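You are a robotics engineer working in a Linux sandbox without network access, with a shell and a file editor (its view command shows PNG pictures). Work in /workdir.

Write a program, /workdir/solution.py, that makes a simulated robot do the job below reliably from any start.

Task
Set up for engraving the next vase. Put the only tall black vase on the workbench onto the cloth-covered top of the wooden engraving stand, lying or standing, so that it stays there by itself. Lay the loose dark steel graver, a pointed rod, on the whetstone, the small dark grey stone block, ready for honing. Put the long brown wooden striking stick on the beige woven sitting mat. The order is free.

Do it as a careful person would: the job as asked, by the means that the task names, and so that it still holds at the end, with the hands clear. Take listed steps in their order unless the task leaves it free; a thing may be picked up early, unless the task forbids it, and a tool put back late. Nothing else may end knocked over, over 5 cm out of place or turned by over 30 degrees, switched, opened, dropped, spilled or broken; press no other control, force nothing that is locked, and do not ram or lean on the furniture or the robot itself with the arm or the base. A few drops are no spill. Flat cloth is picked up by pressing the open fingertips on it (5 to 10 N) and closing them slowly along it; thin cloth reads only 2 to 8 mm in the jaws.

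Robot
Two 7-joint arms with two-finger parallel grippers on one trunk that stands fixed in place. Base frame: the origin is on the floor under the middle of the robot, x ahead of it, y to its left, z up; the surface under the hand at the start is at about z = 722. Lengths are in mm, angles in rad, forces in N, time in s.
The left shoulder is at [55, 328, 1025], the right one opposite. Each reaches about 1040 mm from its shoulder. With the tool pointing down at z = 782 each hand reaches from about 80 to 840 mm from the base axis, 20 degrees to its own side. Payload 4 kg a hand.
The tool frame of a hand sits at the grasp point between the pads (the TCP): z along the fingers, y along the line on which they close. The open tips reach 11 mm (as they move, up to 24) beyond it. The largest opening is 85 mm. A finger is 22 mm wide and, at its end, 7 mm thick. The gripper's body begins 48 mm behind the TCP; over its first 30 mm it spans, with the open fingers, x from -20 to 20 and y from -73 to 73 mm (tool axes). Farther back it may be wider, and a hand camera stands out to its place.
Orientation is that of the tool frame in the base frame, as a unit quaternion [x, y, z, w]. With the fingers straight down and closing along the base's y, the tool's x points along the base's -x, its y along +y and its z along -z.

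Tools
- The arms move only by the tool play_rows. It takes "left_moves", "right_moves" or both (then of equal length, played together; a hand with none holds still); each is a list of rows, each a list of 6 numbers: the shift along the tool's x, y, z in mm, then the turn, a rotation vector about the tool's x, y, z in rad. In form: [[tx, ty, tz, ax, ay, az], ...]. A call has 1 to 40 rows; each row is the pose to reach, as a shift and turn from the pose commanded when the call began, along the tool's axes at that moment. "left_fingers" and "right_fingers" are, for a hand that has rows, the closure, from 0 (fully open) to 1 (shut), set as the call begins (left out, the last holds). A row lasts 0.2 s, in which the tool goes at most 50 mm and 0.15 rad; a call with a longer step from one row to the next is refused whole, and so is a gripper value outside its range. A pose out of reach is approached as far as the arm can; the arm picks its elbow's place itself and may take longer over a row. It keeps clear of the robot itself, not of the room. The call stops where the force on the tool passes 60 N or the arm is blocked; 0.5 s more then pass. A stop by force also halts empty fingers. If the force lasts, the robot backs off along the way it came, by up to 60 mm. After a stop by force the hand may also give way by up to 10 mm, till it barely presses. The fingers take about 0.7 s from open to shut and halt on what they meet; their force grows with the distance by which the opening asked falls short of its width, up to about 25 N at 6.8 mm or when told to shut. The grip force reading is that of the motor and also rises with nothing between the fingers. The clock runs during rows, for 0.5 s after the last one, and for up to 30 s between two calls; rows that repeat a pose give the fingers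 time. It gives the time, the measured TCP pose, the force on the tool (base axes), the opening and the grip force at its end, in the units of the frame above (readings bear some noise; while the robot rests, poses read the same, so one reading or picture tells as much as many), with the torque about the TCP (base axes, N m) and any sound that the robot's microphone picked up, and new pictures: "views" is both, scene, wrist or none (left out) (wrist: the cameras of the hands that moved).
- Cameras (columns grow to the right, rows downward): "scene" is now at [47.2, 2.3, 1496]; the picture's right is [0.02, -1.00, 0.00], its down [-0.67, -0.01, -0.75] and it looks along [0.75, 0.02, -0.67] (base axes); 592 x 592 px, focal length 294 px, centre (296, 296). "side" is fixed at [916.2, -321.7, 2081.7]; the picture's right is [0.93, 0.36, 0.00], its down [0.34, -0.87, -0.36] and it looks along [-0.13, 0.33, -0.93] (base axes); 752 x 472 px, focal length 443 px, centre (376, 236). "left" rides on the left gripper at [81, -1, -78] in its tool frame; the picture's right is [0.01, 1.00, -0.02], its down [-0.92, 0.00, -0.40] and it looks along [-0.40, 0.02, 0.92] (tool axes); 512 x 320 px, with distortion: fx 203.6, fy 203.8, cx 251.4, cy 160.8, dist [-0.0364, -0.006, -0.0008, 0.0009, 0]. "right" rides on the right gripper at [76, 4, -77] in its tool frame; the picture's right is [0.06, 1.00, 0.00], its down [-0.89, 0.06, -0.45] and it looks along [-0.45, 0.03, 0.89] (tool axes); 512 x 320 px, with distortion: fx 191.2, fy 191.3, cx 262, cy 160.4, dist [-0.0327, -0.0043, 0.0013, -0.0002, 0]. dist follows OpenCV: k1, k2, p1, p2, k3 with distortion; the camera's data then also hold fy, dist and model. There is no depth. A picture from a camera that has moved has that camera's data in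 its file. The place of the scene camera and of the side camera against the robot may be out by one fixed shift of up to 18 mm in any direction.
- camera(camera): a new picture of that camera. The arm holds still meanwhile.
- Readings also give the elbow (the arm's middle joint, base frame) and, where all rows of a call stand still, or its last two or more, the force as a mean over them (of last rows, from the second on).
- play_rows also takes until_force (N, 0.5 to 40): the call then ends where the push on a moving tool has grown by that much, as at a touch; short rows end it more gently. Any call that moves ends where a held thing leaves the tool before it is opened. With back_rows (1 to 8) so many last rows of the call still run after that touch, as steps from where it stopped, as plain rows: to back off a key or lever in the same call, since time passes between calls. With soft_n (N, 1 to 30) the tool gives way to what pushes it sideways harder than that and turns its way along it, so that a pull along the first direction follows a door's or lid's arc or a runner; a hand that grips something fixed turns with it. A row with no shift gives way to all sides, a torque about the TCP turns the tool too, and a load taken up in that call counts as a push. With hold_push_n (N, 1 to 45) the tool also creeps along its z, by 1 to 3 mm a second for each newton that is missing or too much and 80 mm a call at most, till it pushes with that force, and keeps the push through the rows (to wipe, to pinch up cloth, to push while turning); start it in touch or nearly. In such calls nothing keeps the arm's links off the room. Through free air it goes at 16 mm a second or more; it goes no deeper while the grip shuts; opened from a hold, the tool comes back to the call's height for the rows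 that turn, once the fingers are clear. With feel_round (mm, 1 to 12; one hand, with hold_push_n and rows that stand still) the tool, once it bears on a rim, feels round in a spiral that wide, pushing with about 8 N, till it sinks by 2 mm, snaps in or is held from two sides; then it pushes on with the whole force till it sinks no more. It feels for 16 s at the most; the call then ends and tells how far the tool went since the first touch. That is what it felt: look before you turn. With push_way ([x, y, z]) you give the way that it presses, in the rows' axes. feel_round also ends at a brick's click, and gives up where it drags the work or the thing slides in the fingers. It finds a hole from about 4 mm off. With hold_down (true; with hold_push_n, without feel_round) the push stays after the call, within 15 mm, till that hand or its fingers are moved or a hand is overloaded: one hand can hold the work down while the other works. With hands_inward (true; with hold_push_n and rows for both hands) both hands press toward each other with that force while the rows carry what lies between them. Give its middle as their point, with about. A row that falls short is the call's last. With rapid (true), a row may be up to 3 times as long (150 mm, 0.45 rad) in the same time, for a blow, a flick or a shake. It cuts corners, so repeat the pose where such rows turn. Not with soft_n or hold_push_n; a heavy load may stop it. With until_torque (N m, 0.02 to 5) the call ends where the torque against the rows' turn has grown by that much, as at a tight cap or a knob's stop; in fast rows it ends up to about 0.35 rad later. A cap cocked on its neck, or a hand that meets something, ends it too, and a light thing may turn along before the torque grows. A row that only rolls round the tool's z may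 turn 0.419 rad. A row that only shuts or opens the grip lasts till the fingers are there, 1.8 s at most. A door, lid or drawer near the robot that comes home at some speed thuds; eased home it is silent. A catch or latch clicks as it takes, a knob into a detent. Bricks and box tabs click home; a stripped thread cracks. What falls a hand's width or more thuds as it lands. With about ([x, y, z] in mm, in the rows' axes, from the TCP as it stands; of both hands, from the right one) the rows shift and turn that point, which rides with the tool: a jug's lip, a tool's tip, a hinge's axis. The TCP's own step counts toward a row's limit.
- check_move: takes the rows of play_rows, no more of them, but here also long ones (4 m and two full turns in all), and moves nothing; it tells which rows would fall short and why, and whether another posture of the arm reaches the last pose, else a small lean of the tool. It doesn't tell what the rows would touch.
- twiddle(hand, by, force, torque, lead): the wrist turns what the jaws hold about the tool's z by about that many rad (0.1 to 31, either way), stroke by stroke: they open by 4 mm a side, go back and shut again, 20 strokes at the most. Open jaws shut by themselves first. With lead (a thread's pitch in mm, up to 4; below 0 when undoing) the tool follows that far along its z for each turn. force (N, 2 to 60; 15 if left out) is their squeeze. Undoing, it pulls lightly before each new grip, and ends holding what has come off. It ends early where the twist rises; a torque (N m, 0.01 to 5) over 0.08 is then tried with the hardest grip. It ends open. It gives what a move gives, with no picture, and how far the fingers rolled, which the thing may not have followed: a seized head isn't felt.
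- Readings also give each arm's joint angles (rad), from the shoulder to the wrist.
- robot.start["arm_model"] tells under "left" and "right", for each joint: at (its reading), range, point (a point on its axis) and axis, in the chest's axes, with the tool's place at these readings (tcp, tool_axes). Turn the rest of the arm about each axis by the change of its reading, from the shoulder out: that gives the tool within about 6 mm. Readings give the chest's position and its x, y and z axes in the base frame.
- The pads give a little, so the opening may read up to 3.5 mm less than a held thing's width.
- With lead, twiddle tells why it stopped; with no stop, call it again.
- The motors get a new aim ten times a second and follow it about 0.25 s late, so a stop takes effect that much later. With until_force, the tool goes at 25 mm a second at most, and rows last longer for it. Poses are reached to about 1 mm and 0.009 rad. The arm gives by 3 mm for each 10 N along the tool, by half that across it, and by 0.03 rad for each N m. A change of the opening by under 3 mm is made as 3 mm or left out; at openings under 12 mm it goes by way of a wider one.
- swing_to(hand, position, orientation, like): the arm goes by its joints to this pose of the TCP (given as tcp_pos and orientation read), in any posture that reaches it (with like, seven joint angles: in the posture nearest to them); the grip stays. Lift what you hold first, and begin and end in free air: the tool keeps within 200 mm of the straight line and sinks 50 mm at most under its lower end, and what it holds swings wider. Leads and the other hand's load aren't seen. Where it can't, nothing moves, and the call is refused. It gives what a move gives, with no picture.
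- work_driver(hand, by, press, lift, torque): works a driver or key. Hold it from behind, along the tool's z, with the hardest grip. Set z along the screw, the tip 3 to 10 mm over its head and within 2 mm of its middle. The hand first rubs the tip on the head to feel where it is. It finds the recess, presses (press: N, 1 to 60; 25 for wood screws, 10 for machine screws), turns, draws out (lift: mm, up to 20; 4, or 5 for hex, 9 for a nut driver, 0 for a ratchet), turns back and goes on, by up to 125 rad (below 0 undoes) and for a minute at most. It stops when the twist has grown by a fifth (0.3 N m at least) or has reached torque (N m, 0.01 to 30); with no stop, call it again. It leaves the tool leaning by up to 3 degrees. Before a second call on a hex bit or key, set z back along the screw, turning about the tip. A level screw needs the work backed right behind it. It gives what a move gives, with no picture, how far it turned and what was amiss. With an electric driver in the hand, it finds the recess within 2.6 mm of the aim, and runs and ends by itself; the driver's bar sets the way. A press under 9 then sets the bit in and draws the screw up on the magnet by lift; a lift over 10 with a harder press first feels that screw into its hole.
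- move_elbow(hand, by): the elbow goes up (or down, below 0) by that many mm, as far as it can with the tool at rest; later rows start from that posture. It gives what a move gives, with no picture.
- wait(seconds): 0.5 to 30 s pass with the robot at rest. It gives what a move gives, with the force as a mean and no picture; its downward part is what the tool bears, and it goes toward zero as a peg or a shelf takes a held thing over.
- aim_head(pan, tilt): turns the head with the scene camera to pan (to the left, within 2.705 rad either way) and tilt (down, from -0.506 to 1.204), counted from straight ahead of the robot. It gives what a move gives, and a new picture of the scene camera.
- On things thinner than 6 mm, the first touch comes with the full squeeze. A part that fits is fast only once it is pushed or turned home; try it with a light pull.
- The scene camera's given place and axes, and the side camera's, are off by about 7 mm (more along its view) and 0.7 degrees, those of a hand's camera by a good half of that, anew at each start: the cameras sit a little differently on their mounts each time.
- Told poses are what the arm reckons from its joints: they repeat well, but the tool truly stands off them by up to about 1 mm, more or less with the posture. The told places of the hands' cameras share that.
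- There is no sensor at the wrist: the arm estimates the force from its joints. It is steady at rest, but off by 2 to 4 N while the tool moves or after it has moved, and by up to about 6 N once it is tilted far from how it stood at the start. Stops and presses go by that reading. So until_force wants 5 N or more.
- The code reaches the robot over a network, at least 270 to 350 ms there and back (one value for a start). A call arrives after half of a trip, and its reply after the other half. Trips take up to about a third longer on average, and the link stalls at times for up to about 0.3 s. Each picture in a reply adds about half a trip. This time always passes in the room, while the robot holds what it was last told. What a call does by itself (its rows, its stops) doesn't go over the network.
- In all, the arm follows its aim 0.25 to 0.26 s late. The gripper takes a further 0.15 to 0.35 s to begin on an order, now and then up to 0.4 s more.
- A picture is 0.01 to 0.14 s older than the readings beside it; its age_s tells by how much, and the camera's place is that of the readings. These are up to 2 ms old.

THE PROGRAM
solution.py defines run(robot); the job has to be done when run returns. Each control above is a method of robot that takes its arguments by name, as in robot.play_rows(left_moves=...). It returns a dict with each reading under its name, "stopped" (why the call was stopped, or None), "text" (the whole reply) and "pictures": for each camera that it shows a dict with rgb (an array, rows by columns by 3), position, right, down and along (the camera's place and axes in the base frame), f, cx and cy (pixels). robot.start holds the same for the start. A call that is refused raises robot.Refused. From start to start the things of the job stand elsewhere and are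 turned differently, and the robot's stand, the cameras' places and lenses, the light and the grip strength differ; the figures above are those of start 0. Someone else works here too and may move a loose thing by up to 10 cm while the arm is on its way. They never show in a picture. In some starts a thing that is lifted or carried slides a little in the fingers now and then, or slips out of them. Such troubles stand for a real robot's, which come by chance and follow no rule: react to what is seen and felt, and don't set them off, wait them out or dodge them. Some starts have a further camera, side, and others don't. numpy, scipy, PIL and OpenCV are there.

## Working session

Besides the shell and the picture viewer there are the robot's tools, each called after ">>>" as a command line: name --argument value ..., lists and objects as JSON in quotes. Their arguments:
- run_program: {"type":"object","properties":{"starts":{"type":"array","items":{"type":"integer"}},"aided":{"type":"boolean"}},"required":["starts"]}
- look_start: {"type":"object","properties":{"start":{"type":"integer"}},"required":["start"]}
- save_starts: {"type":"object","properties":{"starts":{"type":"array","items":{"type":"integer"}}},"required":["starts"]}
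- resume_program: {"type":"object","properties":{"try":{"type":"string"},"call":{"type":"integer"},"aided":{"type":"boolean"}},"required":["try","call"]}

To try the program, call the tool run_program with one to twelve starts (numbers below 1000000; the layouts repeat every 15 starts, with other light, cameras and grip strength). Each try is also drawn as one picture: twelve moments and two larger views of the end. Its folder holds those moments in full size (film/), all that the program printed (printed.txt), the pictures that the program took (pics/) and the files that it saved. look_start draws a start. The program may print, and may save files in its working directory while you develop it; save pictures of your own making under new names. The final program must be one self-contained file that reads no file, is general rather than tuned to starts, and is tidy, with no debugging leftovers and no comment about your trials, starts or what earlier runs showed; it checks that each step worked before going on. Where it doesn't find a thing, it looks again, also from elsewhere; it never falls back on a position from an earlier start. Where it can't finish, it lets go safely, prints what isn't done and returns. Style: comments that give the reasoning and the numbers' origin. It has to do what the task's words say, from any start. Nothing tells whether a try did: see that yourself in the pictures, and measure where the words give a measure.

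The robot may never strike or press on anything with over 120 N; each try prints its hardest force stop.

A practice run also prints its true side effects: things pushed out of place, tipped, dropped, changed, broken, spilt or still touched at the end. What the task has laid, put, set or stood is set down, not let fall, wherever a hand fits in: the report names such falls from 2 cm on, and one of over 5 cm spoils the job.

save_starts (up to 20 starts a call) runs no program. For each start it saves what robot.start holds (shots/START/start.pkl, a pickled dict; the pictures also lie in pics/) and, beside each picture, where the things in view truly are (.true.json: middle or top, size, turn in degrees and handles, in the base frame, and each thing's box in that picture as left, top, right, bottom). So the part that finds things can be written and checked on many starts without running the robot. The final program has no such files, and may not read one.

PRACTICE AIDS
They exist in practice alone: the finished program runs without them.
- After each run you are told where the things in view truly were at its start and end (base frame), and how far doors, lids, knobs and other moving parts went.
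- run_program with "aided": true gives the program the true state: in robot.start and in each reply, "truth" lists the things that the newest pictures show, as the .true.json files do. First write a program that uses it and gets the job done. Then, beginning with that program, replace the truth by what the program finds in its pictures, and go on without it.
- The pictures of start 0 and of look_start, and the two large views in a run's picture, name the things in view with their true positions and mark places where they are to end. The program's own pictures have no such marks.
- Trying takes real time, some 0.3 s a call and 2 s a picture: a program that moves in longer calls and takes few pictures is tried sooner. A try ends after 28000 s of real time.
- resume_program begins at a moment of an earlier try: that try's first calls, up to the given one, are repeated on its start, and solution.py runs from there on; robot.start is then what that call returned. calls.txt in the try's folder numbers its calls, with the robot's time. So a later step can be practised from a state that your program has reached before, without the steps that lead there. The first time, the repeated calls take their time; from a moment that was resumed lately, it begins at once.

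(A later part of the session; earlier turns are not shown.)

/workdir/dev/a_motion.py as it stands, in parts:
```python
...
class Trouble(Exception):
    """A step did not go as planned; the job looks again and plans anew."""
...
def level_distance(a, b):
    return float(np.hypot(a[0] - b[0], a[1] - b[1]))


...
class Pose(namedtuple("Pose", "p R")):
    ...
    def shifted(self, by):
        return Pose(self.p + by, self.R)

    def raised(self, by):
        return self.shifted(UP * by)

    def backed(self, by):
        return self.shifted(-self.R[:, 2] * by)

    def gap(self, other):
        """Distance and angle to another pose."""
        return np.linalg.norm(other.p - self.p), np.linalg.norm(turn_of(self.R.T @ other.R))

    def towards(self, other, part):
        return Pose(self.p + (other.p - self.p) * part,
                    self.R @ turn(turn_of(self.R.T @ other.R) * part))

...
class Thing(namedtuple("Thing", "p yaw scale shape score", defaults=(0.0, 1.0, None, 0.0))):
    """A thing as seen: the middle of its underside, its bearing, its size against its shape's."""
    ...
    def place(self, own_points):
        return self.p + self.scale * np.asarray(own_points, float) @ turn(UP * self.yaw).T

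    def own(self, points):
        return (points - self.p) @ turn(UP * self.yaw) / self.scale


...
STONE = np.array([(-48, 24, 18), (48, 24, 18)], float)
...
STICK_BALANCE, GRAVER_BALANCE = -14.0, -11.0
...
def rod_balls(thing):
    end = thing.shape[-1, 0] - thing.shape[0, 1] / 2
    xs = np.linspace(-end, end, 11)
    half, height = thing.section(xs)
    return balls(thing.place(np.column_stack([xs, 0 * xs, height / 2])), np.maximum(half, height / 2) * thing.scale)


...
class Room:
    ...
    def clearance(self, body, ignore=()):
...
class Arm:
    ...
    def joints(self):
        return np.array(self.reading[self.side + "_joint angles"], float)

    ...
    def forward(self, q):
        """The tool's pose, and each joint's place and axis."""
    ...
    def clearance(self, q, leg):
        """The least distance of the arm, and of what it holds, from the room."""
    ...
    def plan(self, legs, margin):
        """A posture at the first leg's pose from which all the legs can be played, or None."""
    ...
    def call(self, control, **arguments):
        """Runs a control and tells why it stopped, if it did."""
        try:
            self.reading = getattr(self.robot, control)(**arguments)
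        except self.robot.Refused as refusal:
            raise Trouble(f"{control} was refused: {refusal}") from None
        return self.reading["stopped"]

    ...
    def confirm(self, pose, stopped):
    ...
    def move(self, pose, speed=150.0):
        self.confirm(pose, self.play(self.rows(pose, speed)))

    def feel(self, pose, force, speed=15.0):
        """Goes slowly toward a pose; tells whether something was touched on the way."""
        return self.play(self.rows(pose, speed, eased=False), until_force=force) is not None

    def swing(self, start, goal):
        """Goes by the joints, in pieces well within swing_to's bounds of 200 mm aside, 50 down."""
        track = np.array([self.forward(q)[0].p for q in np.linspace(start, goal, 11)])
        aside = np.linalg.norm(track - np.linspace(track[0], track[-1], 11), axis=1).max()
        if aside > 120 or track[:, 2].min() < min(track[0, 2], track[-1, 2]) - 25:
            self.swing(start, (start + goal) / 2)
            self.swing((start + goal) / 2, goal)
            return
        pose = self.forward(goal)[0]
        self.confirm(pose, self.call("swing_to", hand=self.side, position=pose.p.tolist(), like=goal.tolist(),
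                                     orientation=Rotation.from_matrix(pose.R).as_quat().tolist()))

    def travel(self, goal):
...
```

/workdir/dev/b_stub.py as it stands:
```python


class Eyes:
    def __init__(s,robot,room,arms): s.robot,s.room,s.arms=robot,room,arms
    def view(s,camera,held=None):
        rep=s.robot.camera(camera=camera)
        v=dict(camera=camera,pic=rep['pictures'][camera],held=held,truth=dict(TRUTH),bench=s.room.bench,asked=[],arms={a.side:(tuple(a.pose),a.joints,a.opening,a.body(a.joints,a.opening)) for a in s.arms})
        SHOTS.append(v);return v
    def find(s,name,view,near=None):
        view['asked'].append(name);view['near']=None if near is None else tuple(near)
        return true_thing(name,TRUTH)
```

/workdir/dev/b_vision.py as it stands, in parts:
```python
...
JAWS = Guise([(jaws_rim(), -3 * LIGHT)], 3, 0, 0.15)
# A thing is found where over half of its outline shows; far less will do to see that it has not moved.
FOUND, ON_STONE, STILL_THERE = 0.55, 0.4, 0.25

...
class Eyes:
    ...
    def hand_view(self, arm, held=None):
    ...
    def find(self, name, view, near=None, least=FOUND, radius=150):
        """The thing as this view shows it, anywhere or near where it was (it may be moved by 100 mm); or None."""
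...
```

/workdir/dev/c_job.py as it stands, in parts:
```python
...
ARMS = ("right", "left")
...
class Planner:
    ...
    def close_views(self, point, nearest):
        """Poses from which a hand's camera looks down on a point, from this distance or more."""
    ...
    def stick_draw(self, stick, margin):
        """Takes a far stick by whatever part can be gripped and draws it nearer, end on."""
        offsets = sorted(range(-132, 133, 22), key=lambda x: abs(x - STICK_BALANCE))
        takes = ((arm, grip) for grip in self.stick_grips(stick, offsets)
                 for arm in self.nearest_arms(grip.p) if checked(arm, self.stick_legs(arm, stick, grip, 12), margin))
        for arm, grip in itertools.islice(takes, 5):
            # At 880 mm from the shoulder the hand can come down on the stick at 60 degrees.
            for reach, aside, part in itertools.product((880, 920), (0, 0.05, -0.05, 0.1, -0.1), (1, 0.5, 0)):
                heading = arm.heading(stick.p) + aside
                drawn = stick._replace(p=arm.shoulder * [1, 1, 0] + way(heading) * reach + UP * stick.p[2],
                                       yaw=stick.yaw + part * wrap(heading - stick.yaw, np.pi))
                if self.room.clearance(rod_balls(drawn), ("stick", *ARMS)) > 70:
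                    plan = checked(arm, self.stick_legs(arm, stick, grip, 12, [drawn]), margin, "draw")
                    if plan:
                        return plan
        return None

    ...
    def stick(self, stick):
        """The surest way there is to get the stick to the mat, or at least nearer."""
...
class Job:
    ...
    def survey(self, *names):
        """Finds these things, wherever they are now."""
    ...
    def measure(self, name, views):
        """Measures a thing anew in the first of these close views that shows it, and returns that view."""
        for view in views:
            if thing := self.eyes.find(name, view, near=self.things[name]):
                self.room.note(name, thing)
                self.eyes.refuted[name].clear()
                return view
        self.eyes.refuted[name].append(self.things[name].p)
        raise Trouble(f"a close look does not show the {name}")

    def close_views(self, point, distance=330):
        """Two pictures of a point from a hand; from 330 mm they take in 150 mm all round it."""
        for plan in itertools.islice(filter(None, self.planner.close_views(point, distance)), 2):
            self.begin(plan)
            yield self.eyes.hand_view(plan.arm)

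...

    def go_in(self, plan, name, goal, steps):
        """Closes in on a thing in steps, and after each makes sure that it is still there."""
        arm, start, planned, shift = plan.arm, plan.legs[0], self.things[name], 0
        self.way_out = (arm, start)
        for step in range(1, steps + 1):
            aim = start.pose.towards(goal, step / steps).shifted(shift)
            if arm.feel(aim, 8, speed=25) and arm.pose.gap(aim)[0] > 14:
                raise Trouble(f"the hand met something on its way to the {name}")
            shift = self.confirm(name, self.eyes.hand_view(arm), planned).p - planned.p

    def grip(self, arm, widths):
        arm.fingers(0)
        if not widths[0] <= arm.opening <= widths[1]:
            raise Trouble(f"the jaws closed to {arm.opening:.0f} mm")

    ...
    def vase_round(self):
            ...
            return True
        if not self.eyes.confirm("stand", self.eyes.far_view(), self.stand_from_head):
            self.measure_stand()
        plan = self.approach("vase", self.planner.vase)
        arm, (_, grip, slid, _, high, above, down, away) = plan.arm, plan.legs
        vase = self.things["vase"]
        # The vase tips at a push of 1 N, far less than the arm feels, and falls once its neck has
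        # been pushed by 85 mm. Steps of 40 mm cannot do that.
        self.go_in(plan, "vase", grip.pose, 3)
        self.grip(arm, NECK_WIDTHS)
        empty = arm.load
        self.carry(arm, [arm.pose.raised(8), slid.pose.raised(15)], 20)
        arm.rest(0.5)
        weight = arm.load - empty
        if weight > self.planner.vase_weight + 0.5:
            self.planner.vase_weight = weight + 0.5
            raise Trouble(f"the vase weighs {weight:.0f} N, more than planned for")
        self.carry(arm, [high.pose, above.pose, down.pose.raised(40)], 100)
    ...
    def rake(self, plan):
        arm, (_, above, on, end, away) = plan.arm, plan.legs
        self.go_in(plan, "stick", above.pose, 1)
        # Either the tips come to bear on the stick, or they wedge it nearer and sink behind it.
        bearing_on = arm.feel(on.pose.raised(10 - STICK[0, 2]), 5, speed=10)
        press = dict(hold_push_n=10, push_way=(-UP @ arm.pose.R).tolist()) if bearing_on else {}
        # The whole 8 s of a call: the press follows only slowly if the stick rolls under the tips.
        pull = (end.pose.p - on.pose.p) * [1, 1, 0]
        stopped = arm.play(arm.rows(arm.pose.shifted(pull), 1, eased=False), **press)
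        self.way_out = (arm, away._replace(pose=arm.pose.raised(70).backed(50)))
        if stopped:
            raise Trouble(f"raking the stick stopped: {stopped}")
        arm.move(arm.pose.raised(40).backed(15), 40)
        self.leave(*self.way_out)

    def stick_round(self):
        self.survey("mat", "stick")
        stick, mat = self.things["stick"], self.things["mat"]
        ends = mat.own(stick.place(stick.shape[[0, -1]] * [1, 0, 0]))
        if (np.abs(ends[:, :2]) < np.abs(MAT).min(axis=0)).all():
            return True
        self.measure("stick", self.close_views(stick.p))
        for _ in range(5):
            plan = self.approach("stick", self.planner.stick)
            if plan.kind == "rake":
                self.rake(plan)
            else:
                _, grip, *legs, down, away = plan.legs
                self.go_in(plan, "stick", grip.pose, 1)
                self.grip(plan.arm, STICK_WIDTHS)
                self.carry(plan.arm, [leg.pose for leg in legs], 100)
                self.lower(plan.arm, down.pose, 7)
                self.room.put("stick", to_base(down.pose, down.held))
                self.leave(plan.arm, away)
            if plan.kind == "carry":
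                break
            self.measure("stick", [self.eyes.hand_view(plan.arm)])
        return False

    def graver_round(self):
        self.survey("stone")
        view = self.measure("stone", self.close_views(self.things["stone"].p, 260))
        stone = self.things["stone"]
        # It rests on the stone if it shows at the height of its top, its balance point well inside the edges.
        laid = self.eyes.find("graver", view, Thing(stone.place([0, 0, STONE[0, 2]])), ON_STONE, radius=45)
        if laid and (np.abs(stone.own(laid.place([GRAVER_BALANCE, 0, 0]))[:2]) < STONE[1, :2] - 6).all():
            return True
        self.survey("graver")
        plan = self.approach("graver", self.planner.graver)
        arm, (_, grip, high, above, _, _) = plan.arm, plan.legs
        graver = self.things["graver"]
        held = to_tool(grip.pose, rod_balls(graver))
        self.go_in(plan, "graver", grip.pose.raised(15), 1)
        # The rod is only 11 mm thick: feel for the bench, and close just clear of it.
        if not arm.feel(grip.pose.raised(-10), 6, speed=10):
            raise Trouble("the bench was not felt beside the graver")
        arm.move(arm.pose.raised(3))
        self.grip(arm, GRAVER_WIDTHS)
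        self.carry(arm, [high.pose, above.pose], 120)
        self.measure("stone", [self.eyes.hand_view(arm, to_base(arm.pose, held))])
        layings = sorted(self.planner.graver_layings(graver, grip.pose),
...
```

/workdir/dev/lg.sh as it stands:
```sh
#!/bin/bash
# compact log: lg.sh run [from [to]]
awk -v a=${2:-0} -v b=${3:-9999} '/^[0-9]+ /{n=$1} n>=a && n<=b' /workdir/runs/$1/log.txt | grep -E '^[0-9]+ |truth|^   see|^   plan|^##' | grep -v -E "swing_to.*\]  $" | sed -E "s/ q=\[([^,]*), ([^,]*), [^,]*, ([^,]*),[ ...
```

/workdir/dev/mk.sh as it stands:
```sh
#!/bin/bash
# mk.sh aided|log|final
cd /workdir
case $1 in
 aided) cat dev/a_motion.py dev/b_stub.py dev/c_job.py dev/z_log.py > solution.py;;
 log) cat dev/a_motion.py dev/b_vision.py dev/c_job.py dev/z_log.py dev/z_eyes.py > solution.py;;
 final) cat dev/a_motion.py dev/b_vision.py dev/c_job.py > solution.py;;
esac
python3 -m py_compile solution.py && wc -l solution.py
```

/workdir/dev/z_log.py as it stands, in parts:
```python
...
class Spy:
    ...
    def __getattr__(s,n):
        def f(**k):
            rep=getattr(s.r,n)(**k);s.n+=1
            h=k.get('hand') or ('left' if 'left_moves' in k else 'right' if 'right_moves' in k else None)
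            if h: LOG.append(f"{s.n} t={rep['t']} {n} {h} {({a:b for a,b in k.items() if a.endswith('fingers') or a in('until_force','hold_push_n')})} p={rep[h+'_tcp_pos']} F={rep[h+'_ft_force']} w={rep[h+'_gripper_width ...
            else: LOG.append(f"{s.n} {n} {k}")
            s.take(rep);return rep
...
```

>>> resume_program --try "012_start45" --call 58

```text
start 45: the program ran to its end; ended at 166 s after 12 calls; force stops 0; side effects: none; picture: runs/014_start45/film.png
truly, at the start (base frame, mm): plain vase middle [804.0, -320.0, 925.0], turned -57.0 degrees; engraving stand top [958.0, 222.0, 1060.0], turned -91.0 degrees; graver middle [397.0, 79.0, 728.0], turned -30.0 degrees; whetstone middle [632.0, -315.0, 732.0], turned -45.0 degrees; striking stick middle [1013.0, -28.0, 740.0], turned 148.0 degrees; sitting mat middle [604.0, 154.0, 724.0], its own corners [[487.0, 434.0, 724.0], [466.0, -121.0, 724.0], [727.0, -103.0, 724.0], [740.0, 409.0, 724.0]], 100% lying open; earphone case lid middle [528.0, -356.0, 741.0], turned to 27.9 degrees (shut 0.0, open 100.0); earphone case middle [519.0, -328.0, 735.0], turned -163.0 degrees
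truly, at the end (base frame, mm): plain vase middle [650.0, -29.0, 927.0], turned -10.0 degrees; engraving stand top [958.0, 222.0, 1060.0], turned -91.0 degrees; graver middle [397.0, 79.0, 728.0], turned -30.0 degrees; whetstone middle [632.0, -315.0, 732.0], turned -45.0 degrees; striking stick middle [1013.0, -28.0, 740.0], turned 148.0 degrees; sitting mat middle [604.0, 154.0, 724.0], its own corners [[487.0, 434.0, 724.0], [466.0, -121.0, 724.0], [727.0, -103.0, 724.0], [740.0, 409.0, 724.0]], 100% lying open; earphone case middle [626.0, -166.0, 734.0], turned -102.0 degrees; earphone case lid middle [654.0, -172.0, 735.0], turned to -0.0 degrees (shut 0.0, open 100.0); holding cord middle [841.0, 233.0, 906.0]; fringed cloth middle [891.0, 228.0, 1054.0], its own corners [[667.0, 305.0, 1013.0], [693.0, 140.0, 1026.0], [1100.0, 125.0, 1075.0], [1101.0, 368.0, 1072.0]], 100% lying open
truly, parts that move: earphone case lid turns from 0 (shut) to 100 (open) degrees: 27.9 at the start, -0 to 27.9 on the way, -0 at the end; earphone case lid turns from 0 (shut) to 100 (open) degrees: -0 at the start, -0 to -0 on the way, -0 at the end; earphone case lid turns from 0 (shut) to 100 (open) degrees: 27.9 at the start, 27.9 to 27.9 on the way, 27.9 at the end; dividers leg turns from 2 (shut) to 80 (open) degrees: 52 at the start, 52 to 52 on the way, 52 at the end
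ok [ 0.07  0.25  0.15  1.96 -0.4  -0.17  0.09] [ 0.09  0.25  0.18  1.96 -0.36 -0.16  0.05] [ 688.  392. 1101.]
ok [ 0.24  0.28  0.16  2.04 -0.48 -0.43  0.13] [ 0.23  0.28  0.16  2.04 -0.48 -0.43  0.12] [ 695.  332. 1113.]
ok [ 0.4   0.31  0.17  2.11 -0.56 -0.69  0.16] [ 0.38  0.31  0.14  2.11 -0.57 -0.69  0.18] [ 686.  279. 1129.]
ok [ 0.56  0.33  0.18  2.18 -0.64 -0.94  0.2 ] [ 0.55  0.34  0.16  2.19 -0.64 -0.95  0.2 ] [ 661.  234. 1148.]
ok [ 0.73  0.36  0.19  2.26 -0.72 -1.2   0.23] [ 0.72  0.36  0.18  2.26 -0.72 -1.2   0.24] [ 624.  196. 1172.]
ok [ 0.89  0.39  0.2   2.33 -0.8  -1.46  0.27] [ 0.89  0.39  0.19  2.33 -0.81 -1.46  0.27] [ 574.  164. 1202.]
ok [ 0.91  0.42  0.16  2.32 -0.82 -1.45  0.26] [ 0.91  0.42  0.16  2.33 -0.81 -1.45  0.26] [ 570.  134. 1182.]
ok [ 0.94  0.45  0.13  2.31 -0.82 -1.44  0.25] [ 0.94  0.46  0.13  2.32 -0.82 -1.44  0.24] [ 565.  105. 1161.]
ok [ 0.96  0.48  0.1   2.31 -0.83 -1.43  0.24] [ 0.96  0.49  0.1   2.31 -0.83 -1.43  0.23] [ 558.   77. 1140.]
ok [ 0.98  0.52  0.06  2.3  -0.84 -1.41  0.22] [ 0.99  0.52  0.08  2.3  -0.83 -1.42  0.22] [ 549.   49. 1119.]
ok [ 1.01  0.55  0.03  2.3  -0.84 -1.4   0.21] [ 1.02  0.55  0.04  2.29 -0.85 -1.4   0.21] [ 538.   23. 1096.]
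ok [ 1.03  0.58  0.    2.29 -0.85 -1.39  0.2 ] [ 1.05  0.58  0.02  2.29 -0.85 -1.39  0.19] [ 524.   -2. 1074.]
```

```bash
cd /workdir && cat > dev/ed.py <<'E'
def sub(f,a,b):
    s=open(f).read(); assert s.count(a)==1,(f,a,s.count(a)); open(f,'w').write(s.replace(a,b))
A,B,C='/workdir/dev/a_motion.py','/workdir/dev/b_vision.py','/workdir/dev/c_job.py'
E
cd dev && python3 - <<'E'
from ed import *
sub(A,'''        """Goes by the joints, in pieces well within swing_to's bounds of 200 mm aside, 50 down."""
        track = np.array([self.forward(q)[0].p for q in np.linspace(start, goal, 11)])
        aside = np.linalg.norm(track - np.linspace(track[0], track[-1], 11), axis=1).max()
        if aside > 120 or track[:, 2].min() < min(track[0, 2], track[-1, 2]) - 25:
            self.swing(start, (start + goal) / 2)
            self.swing((start + goal) / 2, goal)
            return
        pose = self.forward(goal)[0]
        self.confirm(pose, self.call("swing_to", hand=self.side, position=pose.p.tolist(), like=goal.tolist(),
                                     orientation=Rotation.from_matrix(pose.R).as_quat().tolist()))
''','''        """Goes by the joints. swing_to refuses ways that bow too much, so it is given short pieces."""
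        sweep, pose = np.abs(goal - start).max(), self.forward(goal)[0]
        if sweep < 0.9:
            try:
                self.reading = self.robot.swing_to(hand=self.side, position=pose.p.tolist(), like=goal.tolist(),
                                                   orientation=Rotation.from_matrix(pose.R).as_quat().tolist())
                return self.confirm(pose, self.reading["stopped"])
            except self.robot.Refused:
                if sweep < 0.15:   # so short a piece is as good as straight
                    return self.move(pose)
        self.swing(start, (start + goal) / 2)
        return self.swing((start + goal) / 2, goal)
''')
sub(B,'''# A thing is found where over half of its outline shows; far less will do to see that it has not moved.
FOUND, ON_STONE, STILL_THERE = 0.55, 0.4, 0.25''','''# A thing is found where over half of its outline shows. Less will do where it is expected, and
# still less to see that it has not moved.
FOUND, EXPECTED, STILL_THERE = 0.55, 0.42, 0.25''')
sub(C,'near=self.things[name]):','self.things[name], EXPECTED):')
sub(C,'ON_STONE','EXPECTED')
sub(C,'''    def go_in(self, plan, name, goal, steps):
        """Closes in on a thing in steps, and after each makes sure that it is still there."""
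        arm, start, planned, shift = plan.arm, plan.legs[0], self.things[name], 0
        self.way_out = (arm, start)
        for step in range(1, steps + 1):
            aim = start.pose.towards(goal, step / steps).shifted(shift)
            if arm.feel(aim, 8, speed=25) and arm.pose.gap(aim)[0] > 14:
                raise Trouble(f"the hand met something on its way to the {name}")
            shift = self.confirm(name, self.eyes.hand_view(arm), planned).p - planned.p
''','''    def go_in(self, plan, pose):
        self.way_out = (plan.arm, plan.legs[0])
        if plan.arm.feel(pose, 8, speed=25) and plan.arm.pose.gap(pose)[0] > 14:
            raise Trouble("the hand met something on its way in")

    def close_in(self, plan, name, pose):
        """Goes nearer to a thing, sees that it is still there, and tells how far off the plan it shows now."""
        self.go_in(plan, pose)
        return self.confirm(name, self.eyes.hand_view(plan.arm), self.things[name]).p - self.things[name].p
''')
sub(C,'''        self.go_in(plan, "vase", grip.pose, 3)
''','''        shift = self.close_in(plan, "vase", grip.pose.backed(80))
        shift = self.close_in(plan, "vase", grip.pose.backed(40).shifted(shift))
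        self.go_in(plan, grip.pose.shifted(shift))
''')
sub(C,'self.go_in(plan, "stick", above.pose, 1)','self.close_in(plan, "stick", above.pose)')
sub(C,'self.go_in(plan, "stick", grip.pose, 1)','self.close_in(plan, "stick", grip.pose)')
sub(C,'self.go_in(plan, "graver", grip.pose.raised(15), 1)','self.close_in(plan, "graver", grip.pose.raised(15))')
Z='/workdir/dev/z_log.py'
sub(Z,'''            rep=getattr(s.r,n)(**k);s.n+=1
''','''            try: rep=getattr(s.r,n)(**k);s.n+=1
            except s.Refused as e: LOG.append(f"## refused {n} {np.round(k.get('like',0),2)} {e}");raise
            if 'like' in k and np.abs(np.subtract(k['like'],rep[k['hand']+'_joint angles'])).max()>0.25: LOG.append(f"## posture {np.round(k['like'],2)} {rep[k['hand']+'_joint angles']}")
''')
E
cd ..; dev/mk.sh log; dev/lg.sh 012_start45 | grep -E "see|plan|##" | sed -n 50,75p;  dev/lg.sh 012_start46 | grep -E "see|plan|##" | tail -32
```

```text
1496 solution.py
   plan stick ('right' 'rake' [-85.0 19.0 50.0])
   see #24 right stick 150 p=[1016 -29 723] yaw=-32 k=0.93 s=0.77/0.55
   plan stick ('right' 'rake' [-85.0 19.0 51.0])
   see #25 right stick 10 p=[1014 -29 723] yaw=-32 k=0.95 s=0.78/0.25
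   see #25 right stick 150 p=[1015 -30 723] yaw=-32 k=0.94 s=0.78/0.93
   see #26 right stick 150 p=[933 -113 723] yaw=3 k=0.93 s=0.79/0.55
   plan stick ('right' 'draw' [-22.0 0.0 41.0])
   see #27 right stick 150 p=[930 -113 723] yaw=3 k=0.95 s=0.80/0.55
   plan stick ('right' 'draw' [-22.0 0.0 42.0])
   see #28 right stick 10 p=[931 -114 723] yaw=3 k=0.95 s=0.80/0.25
   see #28 right stick 150 p=[931 -114 723] yaw=3 k=0.95 s=0.80/0.95
   see #29 right stick 150 p=[915 -113 723] yaw=15 k=0.94 s=0.81/0.55
   plan stick ('right' 'draw' [-22.0 0.0 36.0])
   see #30 right stick 150 p=[915 -113 723] yaw=15 k=0.94 s=0.80/0.55
   plan stick ('right' 'draw' [-22.0 0.0 36.0])
   see #31 right stick 10 p=[917 -113 723] yaw=15 k=0.94 s=0.81/0.25
   see #31 right stick 150 p=[917 -113 723] yaw=15 k=0.94 s=0.81/0.96
   see #32 right stick 150 p=[913 -113 723] yaw=15 k=0.94 s=0.81/0.55
   plan stick ('right' 'draw' [-22.0 -0.0 36.0])
   see #33 right stick 150 p=[913 -112 723] yaw=15 k=0.94 s=0.81/0.55
   plan stick ('right' 'draw' [-22.0 -0.0 36.0])
   see #34 right stick 10 p=[915 -113 723] yaw=14 k=0.94 s=0.80/0.25
   see #34 right stick 150 p=[914 -113 723] yaw=15 k=0.94 s=0.80/0.95
   see #35 right stick 150 p=[914 -112 723] yaw=14 k=0.94 s=0.81/0.55
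   plan stick ('right' 'draw' [-22.0 0.0 36.0])
   see #36 right stick 150 p=[915 -112 723] yaw=14 k=0.94 s=0.81/0.55
   plan stick ('right' 'rake' [-84.0 26.0 53.0])
   see #22 right stick 10 p=[966 -126 729] yaw=-49 k=0.98 s=0.85/0.25
   see #22 right stick 150 p=[965 -124 729] yaw=-49 k=0.99 s=0.85/1.00
   see #23 right stick 150 p=[930 -212 729] yaw=-32 k=0.99 s=0.84/0.55
   plan stick ('right' 'carry' [-14.0 0.0 34.0])
   see #24 right stick 150 p=[929 -212 729] yaw=-31 k=0.99 s=0.87/0.55
   plan stick ('right' 'carry' [-14.0 0.0 34.0])
   see #25 right stick 10 p=[928 -211 729] yaw=-31 k=0.99 s=0.84/0.25
   see #25 right stick 150 p=[928 -211 729] yaw=-31 k=0.99 s=0.84/0.99
   see #26 scene mat all p=[642 86 729] yaw=-3 k=1.00 s=0.80/0.55
   see #26 scene stick all p=[625 82 729] yaw=86 k=0.97 s=0.84/0.55
   see #27 scene stone all p=[687 -398 729] yaw=-105 k=1.00 s=0.90/0.55
   see #28 right stone 150 p=[690 -398 729] yaw=-102 k=1.03 s=0.88/0.55
   see #28 right graver 45 p=[658 -395 747] yaw=-101 k=0.96 s=0.41/0.40
   see #29 scene graver all p=[493 -190 729] yaw=173 k=1.00 s=0.68/0.55
   see #30 right graver 150 p=[506 -190 729] yaw=-6 k=1.01 s=0.85/0.55
   see #31 right graver 10 p=[504 -190 729] yaw=-6 k=1.02 s=0.84/0.25
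   see #31 right graver 150 p=[504 -190 729] yaw=-6 k=1.02 s=0.84/0.99
   see #32 right stone 150 p=[688 -398 729] yaw=78 k=1.03 s=0.81/0.55
   see #33 right stone 10 p=[689 -398 729] yaw=78 k=1.03 s=0.73/0.25
   see #33 right stone 150 p=[689 -398 729] yaw=-102 k=1.03 s=0.73/0.88
   see #34 scene stone all p=[688 -398 729] yaw=-105 k=1.00 s=0.91/0.55
   see #35 right stone 150 p=[691 -398 729] yaw=-103 k=1.03 s=0.88/0.55
   see #35 right graver 45 p=[688 -387 747] yaw=82 k=0.99 s=0.66/0.40
   see #36 scene vase all p=[900 183 1059] yaw=0 k=1.00 s=0.80/0.55
   see #37 scene mat all p=[642 86 729] yaw=-3 k=1.00 s=0.79/0.55
   see #37 scene stick all p=[625 82 729] yaw=86 k=0.97 s=0.84/0.55
   see #38 scene stone all p=[688 -398 729] yaw=74 k=1.00 s=0.91/0.55
   see #39 right stone 150 p=[691 -398 729] yaw=-103 k=1.02 s=0.88/0.55
   see #39 right graver 45 p=[689 -385 747] yaw=81 k=1.00 s=0.68/0.40
## Vase stick and graver are in their places.
## cpu 21
```

```bash
cd /workdir/dev && python3 - <<'E'
from ed import *
sub(C,'''                if self.room.clearance(rod_balls(drawn), ("stick", *ARMS)) > 70:''','''                if level_distance(drawn.p, stick.p) > 30 and self.room.clearance(rod_balls(drawn), ("stick", *ARMS)) > 70:''')
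sub(C,'''        self.survey("stone")
        view = self.measure("stone", self.close_views(self.things["stone"].p, 260))
        stone = self.things["stone"]
        # It rests on the stone if it shows at the height of its top, its balance point well inside the edges.
        laid = self.eyes.find("graver", view, Thing(stone.place([0, 0, STONE[0, 2]])), EXPECTED, radius=45)
        if laid and (np.abs(stone.own(laid.place([GRAVER_BALANCE, 0, 0]))[:2]) < STONE[1, :2] - 6).all():
            return True
''','''        self.survey("stone")
        view = self.measure("stone", self.close_views(self.things["stone"].p, 260))
        if "graver" in self.things and self.graver_rests(view):
            return True
''')
sub(C,'''    def graver_round(self):
''','''    def graver_rests(self, view):
        """Whether it shows at the height of the stone's top, its balance point well inside the edges."""
        stone = self.things["stone"]
        graver = self.eyes.find("graver", view, Thing(stone.place([0, 0, STONE[0, 2]])), EXPECTED, radius=30)
        return graver and (np.abs(stone.own(graver.place([GRAVER_BALANCE, 0, 0]))[:2]) < STONE[1, :2] - 6).all()

    def graver_round(self):
''')
E
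cd ..; dev/mk.sh log
```

```text
1499 solution.py
```

>>> run_program --starts '[60,47,48,49,65,51,52,53]'

```text
start 60: the program ran to its end; ended at 507 s after 221 calls; force stops 0; side effects: none; picture: runs/015_start60/film.png
truly, at the start (base frame, mm): plain vase middle [804.0, -320.0, 925.0], turned -57.0 degrees; engraving stand top [958.0, 222.0, 1060.0], turned -91.0 degrees; graver middle [397.0, 79.0, 728.0], turned -30.0 degrees; whetstone middle [632.0, -315.0, 732.0], turned -45.0 degrees; striking stick middle [1013.0, -28.0, 740.0], turned 148.0 degrees; sitting mat middle [604.0, 154.0, 724.0], its own corners [[487.0, 434.0, 724.0], [466.0, -121.0, 724.0], [727.0, -103.0, 724.0], [740.0, 409.0, 724.0]], 100% lying open; earphone case lid middle [528.0, -356.0, 741.0], turned to 27.9 degrees (shut 0.0, open 100.0); earphone case middle [519.0, -328.0, 735.0], turned -163.0 degrees
truly, at the end (base frame, mm): plain vase middle [866.0, 274.0, 1256.0], turned -4.0 degrees; engraving stand top [958.0, 222.0, 1060.0], turned -91.0 degrees; graver middle [639.0, -323.0, 745.0], turned -45.0 degrees; whetstone middle [632.0, -315.0, 732.0], turned -45.0 degrees; striking stick middle [580.0, 156.0, 742.0], turned -90.0 degrees; sitting mat middle [604.0, 155.0, 724.0], its own corners [[487.0, 434.0, 724.0], [466.0, -120.0, 724.0], [727.0, -103.0, 724.0], [740.0, 409.0, 724.0]], 100% lying open
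truly, parts that move: earphone case lid turns from 0 (shut) to 100 (open) degrees: 27.9 at the start, -0 to 27.9 on the way, 27.9 at the end; earphone case lid turns from 0 (shut) to 100 (open) degrees: 27.9 at the start, 27.9 to 27.9 on the way, 27.9 at the end; earphone case lid turns from 0 (shut) to 100 (open) degrees: -0 at the start, -0 to -0 on the way, -0 at the end; dividers leg turns from 2 (shut) to 80 (open) degrees: 52 at the start, 52 to 52 on the way, 52 at the end
Vase, stick and graver are in their places.
cpu 25

start 47: the program ran to its end; ended at 535 s after 225 calls; force stops 0; side effects: none; picture: runs/015_start47/film.png
truly, at the start (base frame, mm): plain vase middle [790.0, -289.0, 916.0], turned -57.0 degrees; engraving stand top [944.0, 253.0, 1051.0], turned -91.0 degrees; graver middle [284.0, 23.0, 719.0], turned 100.0 degrees; whetstone middle [431.0, -316.0, 724.0], turned -87.0 degrees; striking stick middle [1032.0, -83.0, 730.0], turned 154.0 degrees; sitting mat middle [590.0, 185.0, 715.0], its own corners [[474.0, 465.0, 715.0], [452.0, -90.0, 715.0], [714.0, -72.0, 715.0], [727.0, 440.0, 715.0]], 100% lying open; earphone case lid middle [513.0, -323.0, 730.0], turned to 28.0 degrees (shut 0.0, open 100.0); earphone case middle [505.0, -298.0, 725.0], turned -163.0 degrees; mobile phone middle [603.0, -427.0, 742.0], turned -17.0 degrees
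truly, at the end (base frame, mm): plain vase middle [868.0, 308.0, 1249.0], turned -2.0 degrees; engraving stand top [944.0, 253.0, 1051.0], turned -91.0 degrees; graver middle [432.0, -305.0, 737.0], turned 91.0 degrees; whetstone middle [431.0, -316.0, 724.0], turned -87.0 degrees; striking stick middle [572.0, 180.0, 732.0], turned -92.0 degrees; sitting mat middle [590.0, 185.0, 715.0], its own corners [[474.0, 465.0, 715.0], [452.0, -90.0, 715.0], [714.0, -72.0, 715.0], [727.0, 440.0, 715.0]], 100% lying open
truly, parts that move: earphone case lid turns from 0 (shut) to 100 (open) degrees: 28 at the start, -0 to 28 on the way, -0 at the end; earphone case lid turns from 0 (shut) to 100 (open) degrees: -0 at the start, -0 to -0 on the way, -0 at the end; earphone case lid turns from 0 (shut) to 100 (open) degrees: 28 at the start, 28 to 28 on the way, 28 at the end; dividers leg turns from 2 (shut) to 80 (open) degrees: 52 at the start, 52 to 52 on the way, 52 at the end; earphone case ring turns from 0 (shut) to 75 (open) degrees: -0 at the start, -0 to -0 on the way, -0 at the end; earphone case ring turns from 0 (shut) to 75 (open) degrees: -0 at the start, -0 to -0 on the way, -0 at the end; earphone case ring turns from 0 (shut) to 75 (open) degrees: -0 at the start, -0 to -0 on the way, -0 at the end
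Vase, stick and graver are in their places.
cpu 27

start 48: the program ran to its end; ended at 459 s after 200 calls; force stops 0; side effects: none; picture: runs/015_start48/film.png
truly, at the start (base frame, mm): plain vase middle [823.0, -329.0, 930.0], turned -57.0 degrees; engraving stand top [975.0, 212.0, 1065.0], turned -91.0 degrees; graver middle [374.0, 58.0, 733.0], turned -133.0 degrees; whetstone middle [665.0, -273.0, 738.0], turned -147.0 degrees; striking stick middle [1010.0, -87.0, 744.0], turned -128.0 degrees; sitting mat middle [622.0, 144.0, 729.0], its own corners [[504.0, 424.0, 729.0], [484.0, -131.0, 729.0], [746.0, -113.0, 729.0], [758.0, 399.0, 729.0]], 100% lying open; earphone case lid middle [546.0, -365.0, 745.0], turned to 28.0 degrees (shut 0.0, open 100.0); earphone case middle [538.0, -339.0, 739.0], turned -163.0 degrees
truly, at the end (base frame, mm): plain vase middle [881.0, 263.0, 1261.0], turned 15.0 degrees; engraving stand top [975.0, 212.0, 1065.0], turned -91.0 degrees; graver middle [656.0, -278.0, 751.0], turned -146.0 degrees; whetstone middle [665.0, -273.0, 738.0], turned -147.0 degrees; striking stick middle [612.0, 141.0, 747.0], turned -98.0 degrees; sitting mat middle [622.0, 144.0, 729.0], its own corners [[504.0, 423.0, 729.0], [484.0, -131.0, 729.0], [746.0, -113.0, 729.0], [758.0, 399.0, 729.0]], 100% lying open
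truly, parts that move: earphone case lid turns from 0 (shut) to 100 (open) degrees: 28 at the start, -0 to 28 on the way, 28 at the end; earphone case lid turns from 0 (shut) to 100 (open) degrees: -0 at the start, -0 to -0 on the way, -0 at the end; earphone case lid turns from 0 (shut) to 100 (open) degrees: 28 at the start, 28 to 28 on the way, 28 at the end; dividers leg turns from 2 (shut) to 80 (open) degrees: 52 at the start, 52 to 52 on the way, 52 at the end; earphone case ring turns from 0 (shut) to 75 (open) degrees: -0 at the start, -0 to -0 on the way, -0 at the end; earphone case ring turns from 0 (shut) to 75 (open) degrees: -0 at the start, -0 to -0 on the way, -0 at the end; earphone case ring turns from 0 (shut) to 75 (open) degrees: -0 at the start, -0 to -0 on the way, -0 at the end
Vase, stick and graver are in their places.
cpu 17

start 49: the program ran to its end; ended at 494 s after 210 calls; force stops 0; side effects: none; picture: runs/015_start49/film.png
truly, at the start (base frame, mm): plain vase middle [819.0, -340.0, 913.0], turned -57.0 degrees; engraving stand top [968.0, 203.0, 1048.0], turned -91.0 degrees; graver middle [405.0, -111.0, 716.0], turned -45.0 degrees; whetstone middle [659.0, -364.0, 721.0], turned 17.0 degrees; striking stick middle [1120.0, -55.0, 726.0], turned 46.0 degrees; sitting mat middle [614.0, 132.0, 712.0], its own corners [[495.0, 410.0, 712.0], [479.0, -145.0, 712.0], [740.0, -124.0, 712.0], [748.0, 388.0, 712.0]], 100% lying open; earphone case lid middle [543.0, -379.0, 728.0], turned to 28.0 degrees (shut 0.0, open 100.0); earphone case middle [534.0, -351.0, 723.0], turned -163.0 degrees
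truly, at the end (base frame, mm): plain vase middle [874.0, 256.0, 1244.0], turned 16.0 degrees; engraving stand top [968.0, 203.0, 1048.0], turned -91.0 degrees; graver middle [669.0, -360.0, 734.0], turned 20.0 degrees; whetstone middle [660.0, -364.0, 721.0], turned 17.0 degrees; striking stick middle [592.0, 137.0, 728.0], turned 90.0 degrees; sitting mat middle [614.0, 132.0, 712.0], its own corners [[495.0, 410.0, 712.0], [479.0, -144.0, 712.0], [740.0, -125.0, 712.0], [748.0, 388.0, 712.0]], 100% lying open
truly, parts that move: earphone case lid turns from 0 (shut) to 100 (open) degrees: 28 at the start, -0 to 28 on the way, 28 at the end; earphone case lid turns from 0 (shut) to 100 (open) degrees: -0 at the start, -0 to -0 on the way, -0 at the end; earphone case lid turns from 0 (shut) to 100 (open) degrees: 28 at the start, 28 to 28 on the way, 28 at the end; dividers leg turns from 2 (shut) to 80 (open) degrees: 52 at the start, 52 to 52 on the way, 52 at the end; earphone case ring turns from 0 (shut) to 75 (open) degrees: -0.1 at the start, -0.1 to -0.1 on the way, -0.1 at the end
Vase, stick and graver are in their places.
cpu 19

start 65: the program ran to its end; ended at 374 s after 158 calls; force stops 0; side effects: none; picture: runs/015_start65/film.png
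truly, at the start (base frame, mm): plain vase middle [825.0, -655.0, 926.0], turned -58.0 degrees; engraving stand top [989.0, -117.0, 1061.0], turned -92.0 degrees; graver middle [467.0, -517.0, 729.0], turned -91.0 degrees; whetstone middle [706.0, -617.0, 733.0], turned -85.0 degrees; striking stick middle [1023.0, -443.0, 740.0], turned -21.0 degrees; sitting mat middle [634.0, -177.0, 725.0], its own corners [[523.0, 105.0, 725.0], [491.0, -450.0, 725.0], [753.0, -437.0, 725.0], [776.0, 75.0, 725.0]], 100% lying open
truly, at the end (base frame, mm): plain vase middle [891.0, -168.0, 1258.0], turned -22.0 degrees; engraving stand top [989.0, -117.0, 1061.0], turned -92.0 degrees; graver middle [707.0, -629.0, 745.0], turned -84.0 degrees; whetstone middle [706.0, -617.0, 733.0], turned -85.0 degrees; striking stick middle [616.0, -180.0, 742.0], turned -92.0 degrees; sitting mat middle [634.0, -177.0, 725.0], its own corners [[523.0, 105.0, 725.0], [491.0, -449.0, 725.0], [753.0, -437.0, 725.0], [776.0, 75.0, 725.0]], 100% lying open
truly, parts that move: earphone case lid turns from 0 (shut) to 100 (open) degrees: 27.9 at the start, 27.9 to 27.9 on the way, 27.9 at the end; earphone case lid turns from 0 (shut) to 100 (open) degrees: -0 at the start, -0 to -0 on the way, -0 at the end; earphone case lid turns from 0 (shut) to 100 (open) degrees: -0 at the start, -0 to 27.9 on the way, 27.9 at the end; dividers leg turns from 2 (shut) to 80 (open) degrees: 52 at the start, 52 to 52 on the way, 52 at the end; earphone case ring turns from 0 (shut) to 75 (open) degrees: -0.1 at the start, -0.1 to -0.1 on the way, -0.1 at the end; earphone case ring turns from 0 (shut) to 75 (open) degrees: -0.2 at the start, -0.2 to -0.2 on the way, -0.2 at the end; earphone case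 ring turns from 0 (shut) to 75 (open) degrees: -0.1 at the start, -0.1 to -0.1 on the way, -0.1 at the end
Vase, stick and graver are in their places.
cpu 18

start 51: the program ran to its end; ended at 508 s after 216 calls; force stops 0; side effects: none; picture: runs/015_start51/film.png
truly, at the start (base frame, mm): plain vase middle [884.0, -242.0, 915.0], turned -51.0 degrees; engraving stand top [981.0, 312.0, 1050.0], turned -85.0 degrees; graver middle [493.0, -146.0, 717.0], turned 72.0 degrees; whetstone middle [717.0, -237.0, 722.0], turned 78.0 degrees; striking stick middle [1117.0, 19.0, 729.0], turned 18.0 degrees; sitting mat middle [636.0, 208.0, 713.0], its own corners [[491.0, 474.0, 714.0], [528.0, -80.0, 714.0], [786.0, -35.0, 714.0], [746.0, 476.0, 714.0]], 100% lying open
truly, at the end (base frame, mm): plain vase middle [877.0, 353.0, 1245.0], turned 2.0 degrees; engraving stand top [981.0, 312.0, 1050.0], turned -85.0 degrees; graver middle [719.0, -225.0, 734.0], turned 79.0 degrees; whetstone middle [717.0, -237.0, 722.0], turned 78.0 degrees; striking stick middle [614.0, 212.0, 731.0], turned 95.0 degrees; sitting mat middle [636.0, 208.0, 713.0], its own corners [[491.0, 474.0, 714.0], [528.0, -80.0, 714.0], [786.0, -35.0, 714.0], [746.0, 475.0, 714.0]], 100% lying open
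truly, parts that move: earphone case lid turns from 0 (shut) to 100 (open) degrees: -0 at the start, -0 to 28 on the way, 28 at the end; earphone case lid turns from 0 (shut) to 100 (open) degrees: -0 at the start, -0 to -0 on the way, -0 at the end; earphone case lid turns from 0 (shut) to 100 (open) degrees: 28 at the start, 28 to 28 on the way, 28 at the end; dividers leg turns from 2 (shut) to 80 (open) degrees: 52 at the start, 52 to 52 on the way, 52 at the end; earphone case ring turns from 0 (shut) to 75 (open) degrees: -0 at the start, -0 to -0 on the way, -0 at the end
Vase, stick and graver are in their places.
cpu 21

start 52: the program ran to its end; ended at 444 s after 194 calls; force stops 0; side effects: foil scrap was pushed out of place; picture: runs/015_start52/film.png
truly, at the start (base frame, mm): plain vase middle [900.0, -226.0, 930.0], turned -50.0 degrees; engraving stand top [986.0, 331.0, 1065.0], turned -84.0 degrees; graver middle [386.0, 61.0, 732.0], turned -126.0 degrees; whetstone middle [707.0, -248.0, 737.0], turned 6.0 degrees; striking stick middle [977.0, -16.0, 744.0], turned 42.0 degrees; sitting mat middle [643.0, 220.0, 729.0], its own corners [[493.0, 483.0, 729.0], [540.0, -70.0, 729.0], [797.0, -20.0, 729.0], [747.0, 490.0, 729.0]], 100% lying open
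truly, at the end (base frame, mm): plain vase middle [891.0, 370.0, 1261.0], turned 1.0 degrees; engraving stand top [986.0, 331.0, 1065.0], turned -84.0 degrees; graver middle [697.0, -248.0, 751.0], turned -174.0 degrees; whetstone middle [707.0, -247.0, 737.0], turned 6.0 degrees; striking stick middle [621.0, 218.0, 746.0], turned 90.0 degrees; sitting mat middle [643.0, 220.0, 729.0], its own corners [[492.0, 483.0, 729.0], [540.0, -70.0, 729.0], [797.0, -20.0, 729.0], [747.0, 489.0, 729.0]], 100% lying open
truly, parts that move: earphone case lid turns from 0 (shut) to 100 (open) degrees: -0 at the start, -0 to 28 on the way, 28 at the end; earphone case lid turns from 0 (shut) to 100 (open) degrees: -0 at the start, -0 to -0 on the way, -0 at the end; earphone case lid turns from 0 (shut) to 100 (open) degrees: 28 at the start, 28 to 28 on the way, 28 at the end; dividers leg turns from 2 (shut) to 80 (open) degrees: 52 at the start, 52 to 52 on the way, 52 at the end; earphone case ring turns from 0 (shut) to 75 (open) degrees: -0 at the start, -0 to -0 on the way, -0 at the end; earphone case ring turns from 0 (shut) to 75 (open) degrees: -0 at the start, -0 to -0 on the way, -0 at the end; earphone case ring turns from 0 (shut) to 75 (open) degrees: -0 at the start, -0 to -0 on the way, -0 at the end
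Vase, stick and graver are in their places.
cpu 18

start 53: the program ran to its end; ended at 475 s after 201 calls; force stops 0; side effects: none; picture: runs/015_start53/film.png
truly, at the start (base frame, mm): plain vase middle [833.0, -167.0, 924.0], turned -56.0 degrees; engraving stand top [979.0, 376.0, 1059.0], turned -90.0 degrees; graver middle [252.0, -101.0, 727.0], turned -90.0 degrees; whetstone middle [673.0, -108.0, 732.0], turned 155.0 degrees; striking stick middle [1019.0, 108.0, 737.0], turned 156.0 degrees; sitting mat middle [626.0, 303.0, 723.0], its own corners [[505.0, 581.0, 723.0], [492.0, 26.0, 723.0], [753.0, 48.0, 723.0], [758.0, 560.0, 723.0]], 100% lying open
truly, at the end (base frame, mm): plain vase middle [867.0, 421.0, 1253.0], turned -28.0 degrees; engraving stand top [979.0, 376.0, 1059.0], turned -90.0 degrees; graver middle [676.0, -110.0, 745.0], turned -26.0 degrees; whetstone middle [673.0, -108.0, 732.0], turned 155.0 degrees; striking stick middle [603.0, 301.0, 739.0], turned -83.0 degrees; sitting mat middle [626.0, 303.0, 723.0], its own corners [[505.0, 581.0, 723.0], [492.0, 26.0, 723.0], [753.0, 48.0, 723.0], [758.0, 560.0, 723.0]], 100% lying open
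truly, parts that move: earphone case lid turns from 0 (shut) to 100 (open) degrees: -0 at the start, -0 to 28 on the way, 28 at the end; earphone case lid turns from 0 (shut) to 100 (open) degrees: -0 at the start, -0 to -0 on the way, -0 at the end; earphone case lid turns from 0 (shut) to 100 (open) degrees: 28 at the start, 28 to 28 on the way, 28 at the end; dividers leg turns from 2 (shut) to 80 (open) degrees: 52 at the start, 52 to 52 on the way, 52 at the end; earphone case ring turns from 0 (shut) to 75 (open) degrees: -0 at the start, -0 to -0 on the way, -0 at the end; earphone case ring turns from 0 (shut) to 75 (open) degrees: -0 at the start, -0 to -0 on the way, -0 at the end; earphone case ring turns from 0 (shut) to 75 (open) degrees: -0 at the start, -0 to -0 on the way, -0 at the end
Vase, stick and graver are in their places.
cpu 21
```

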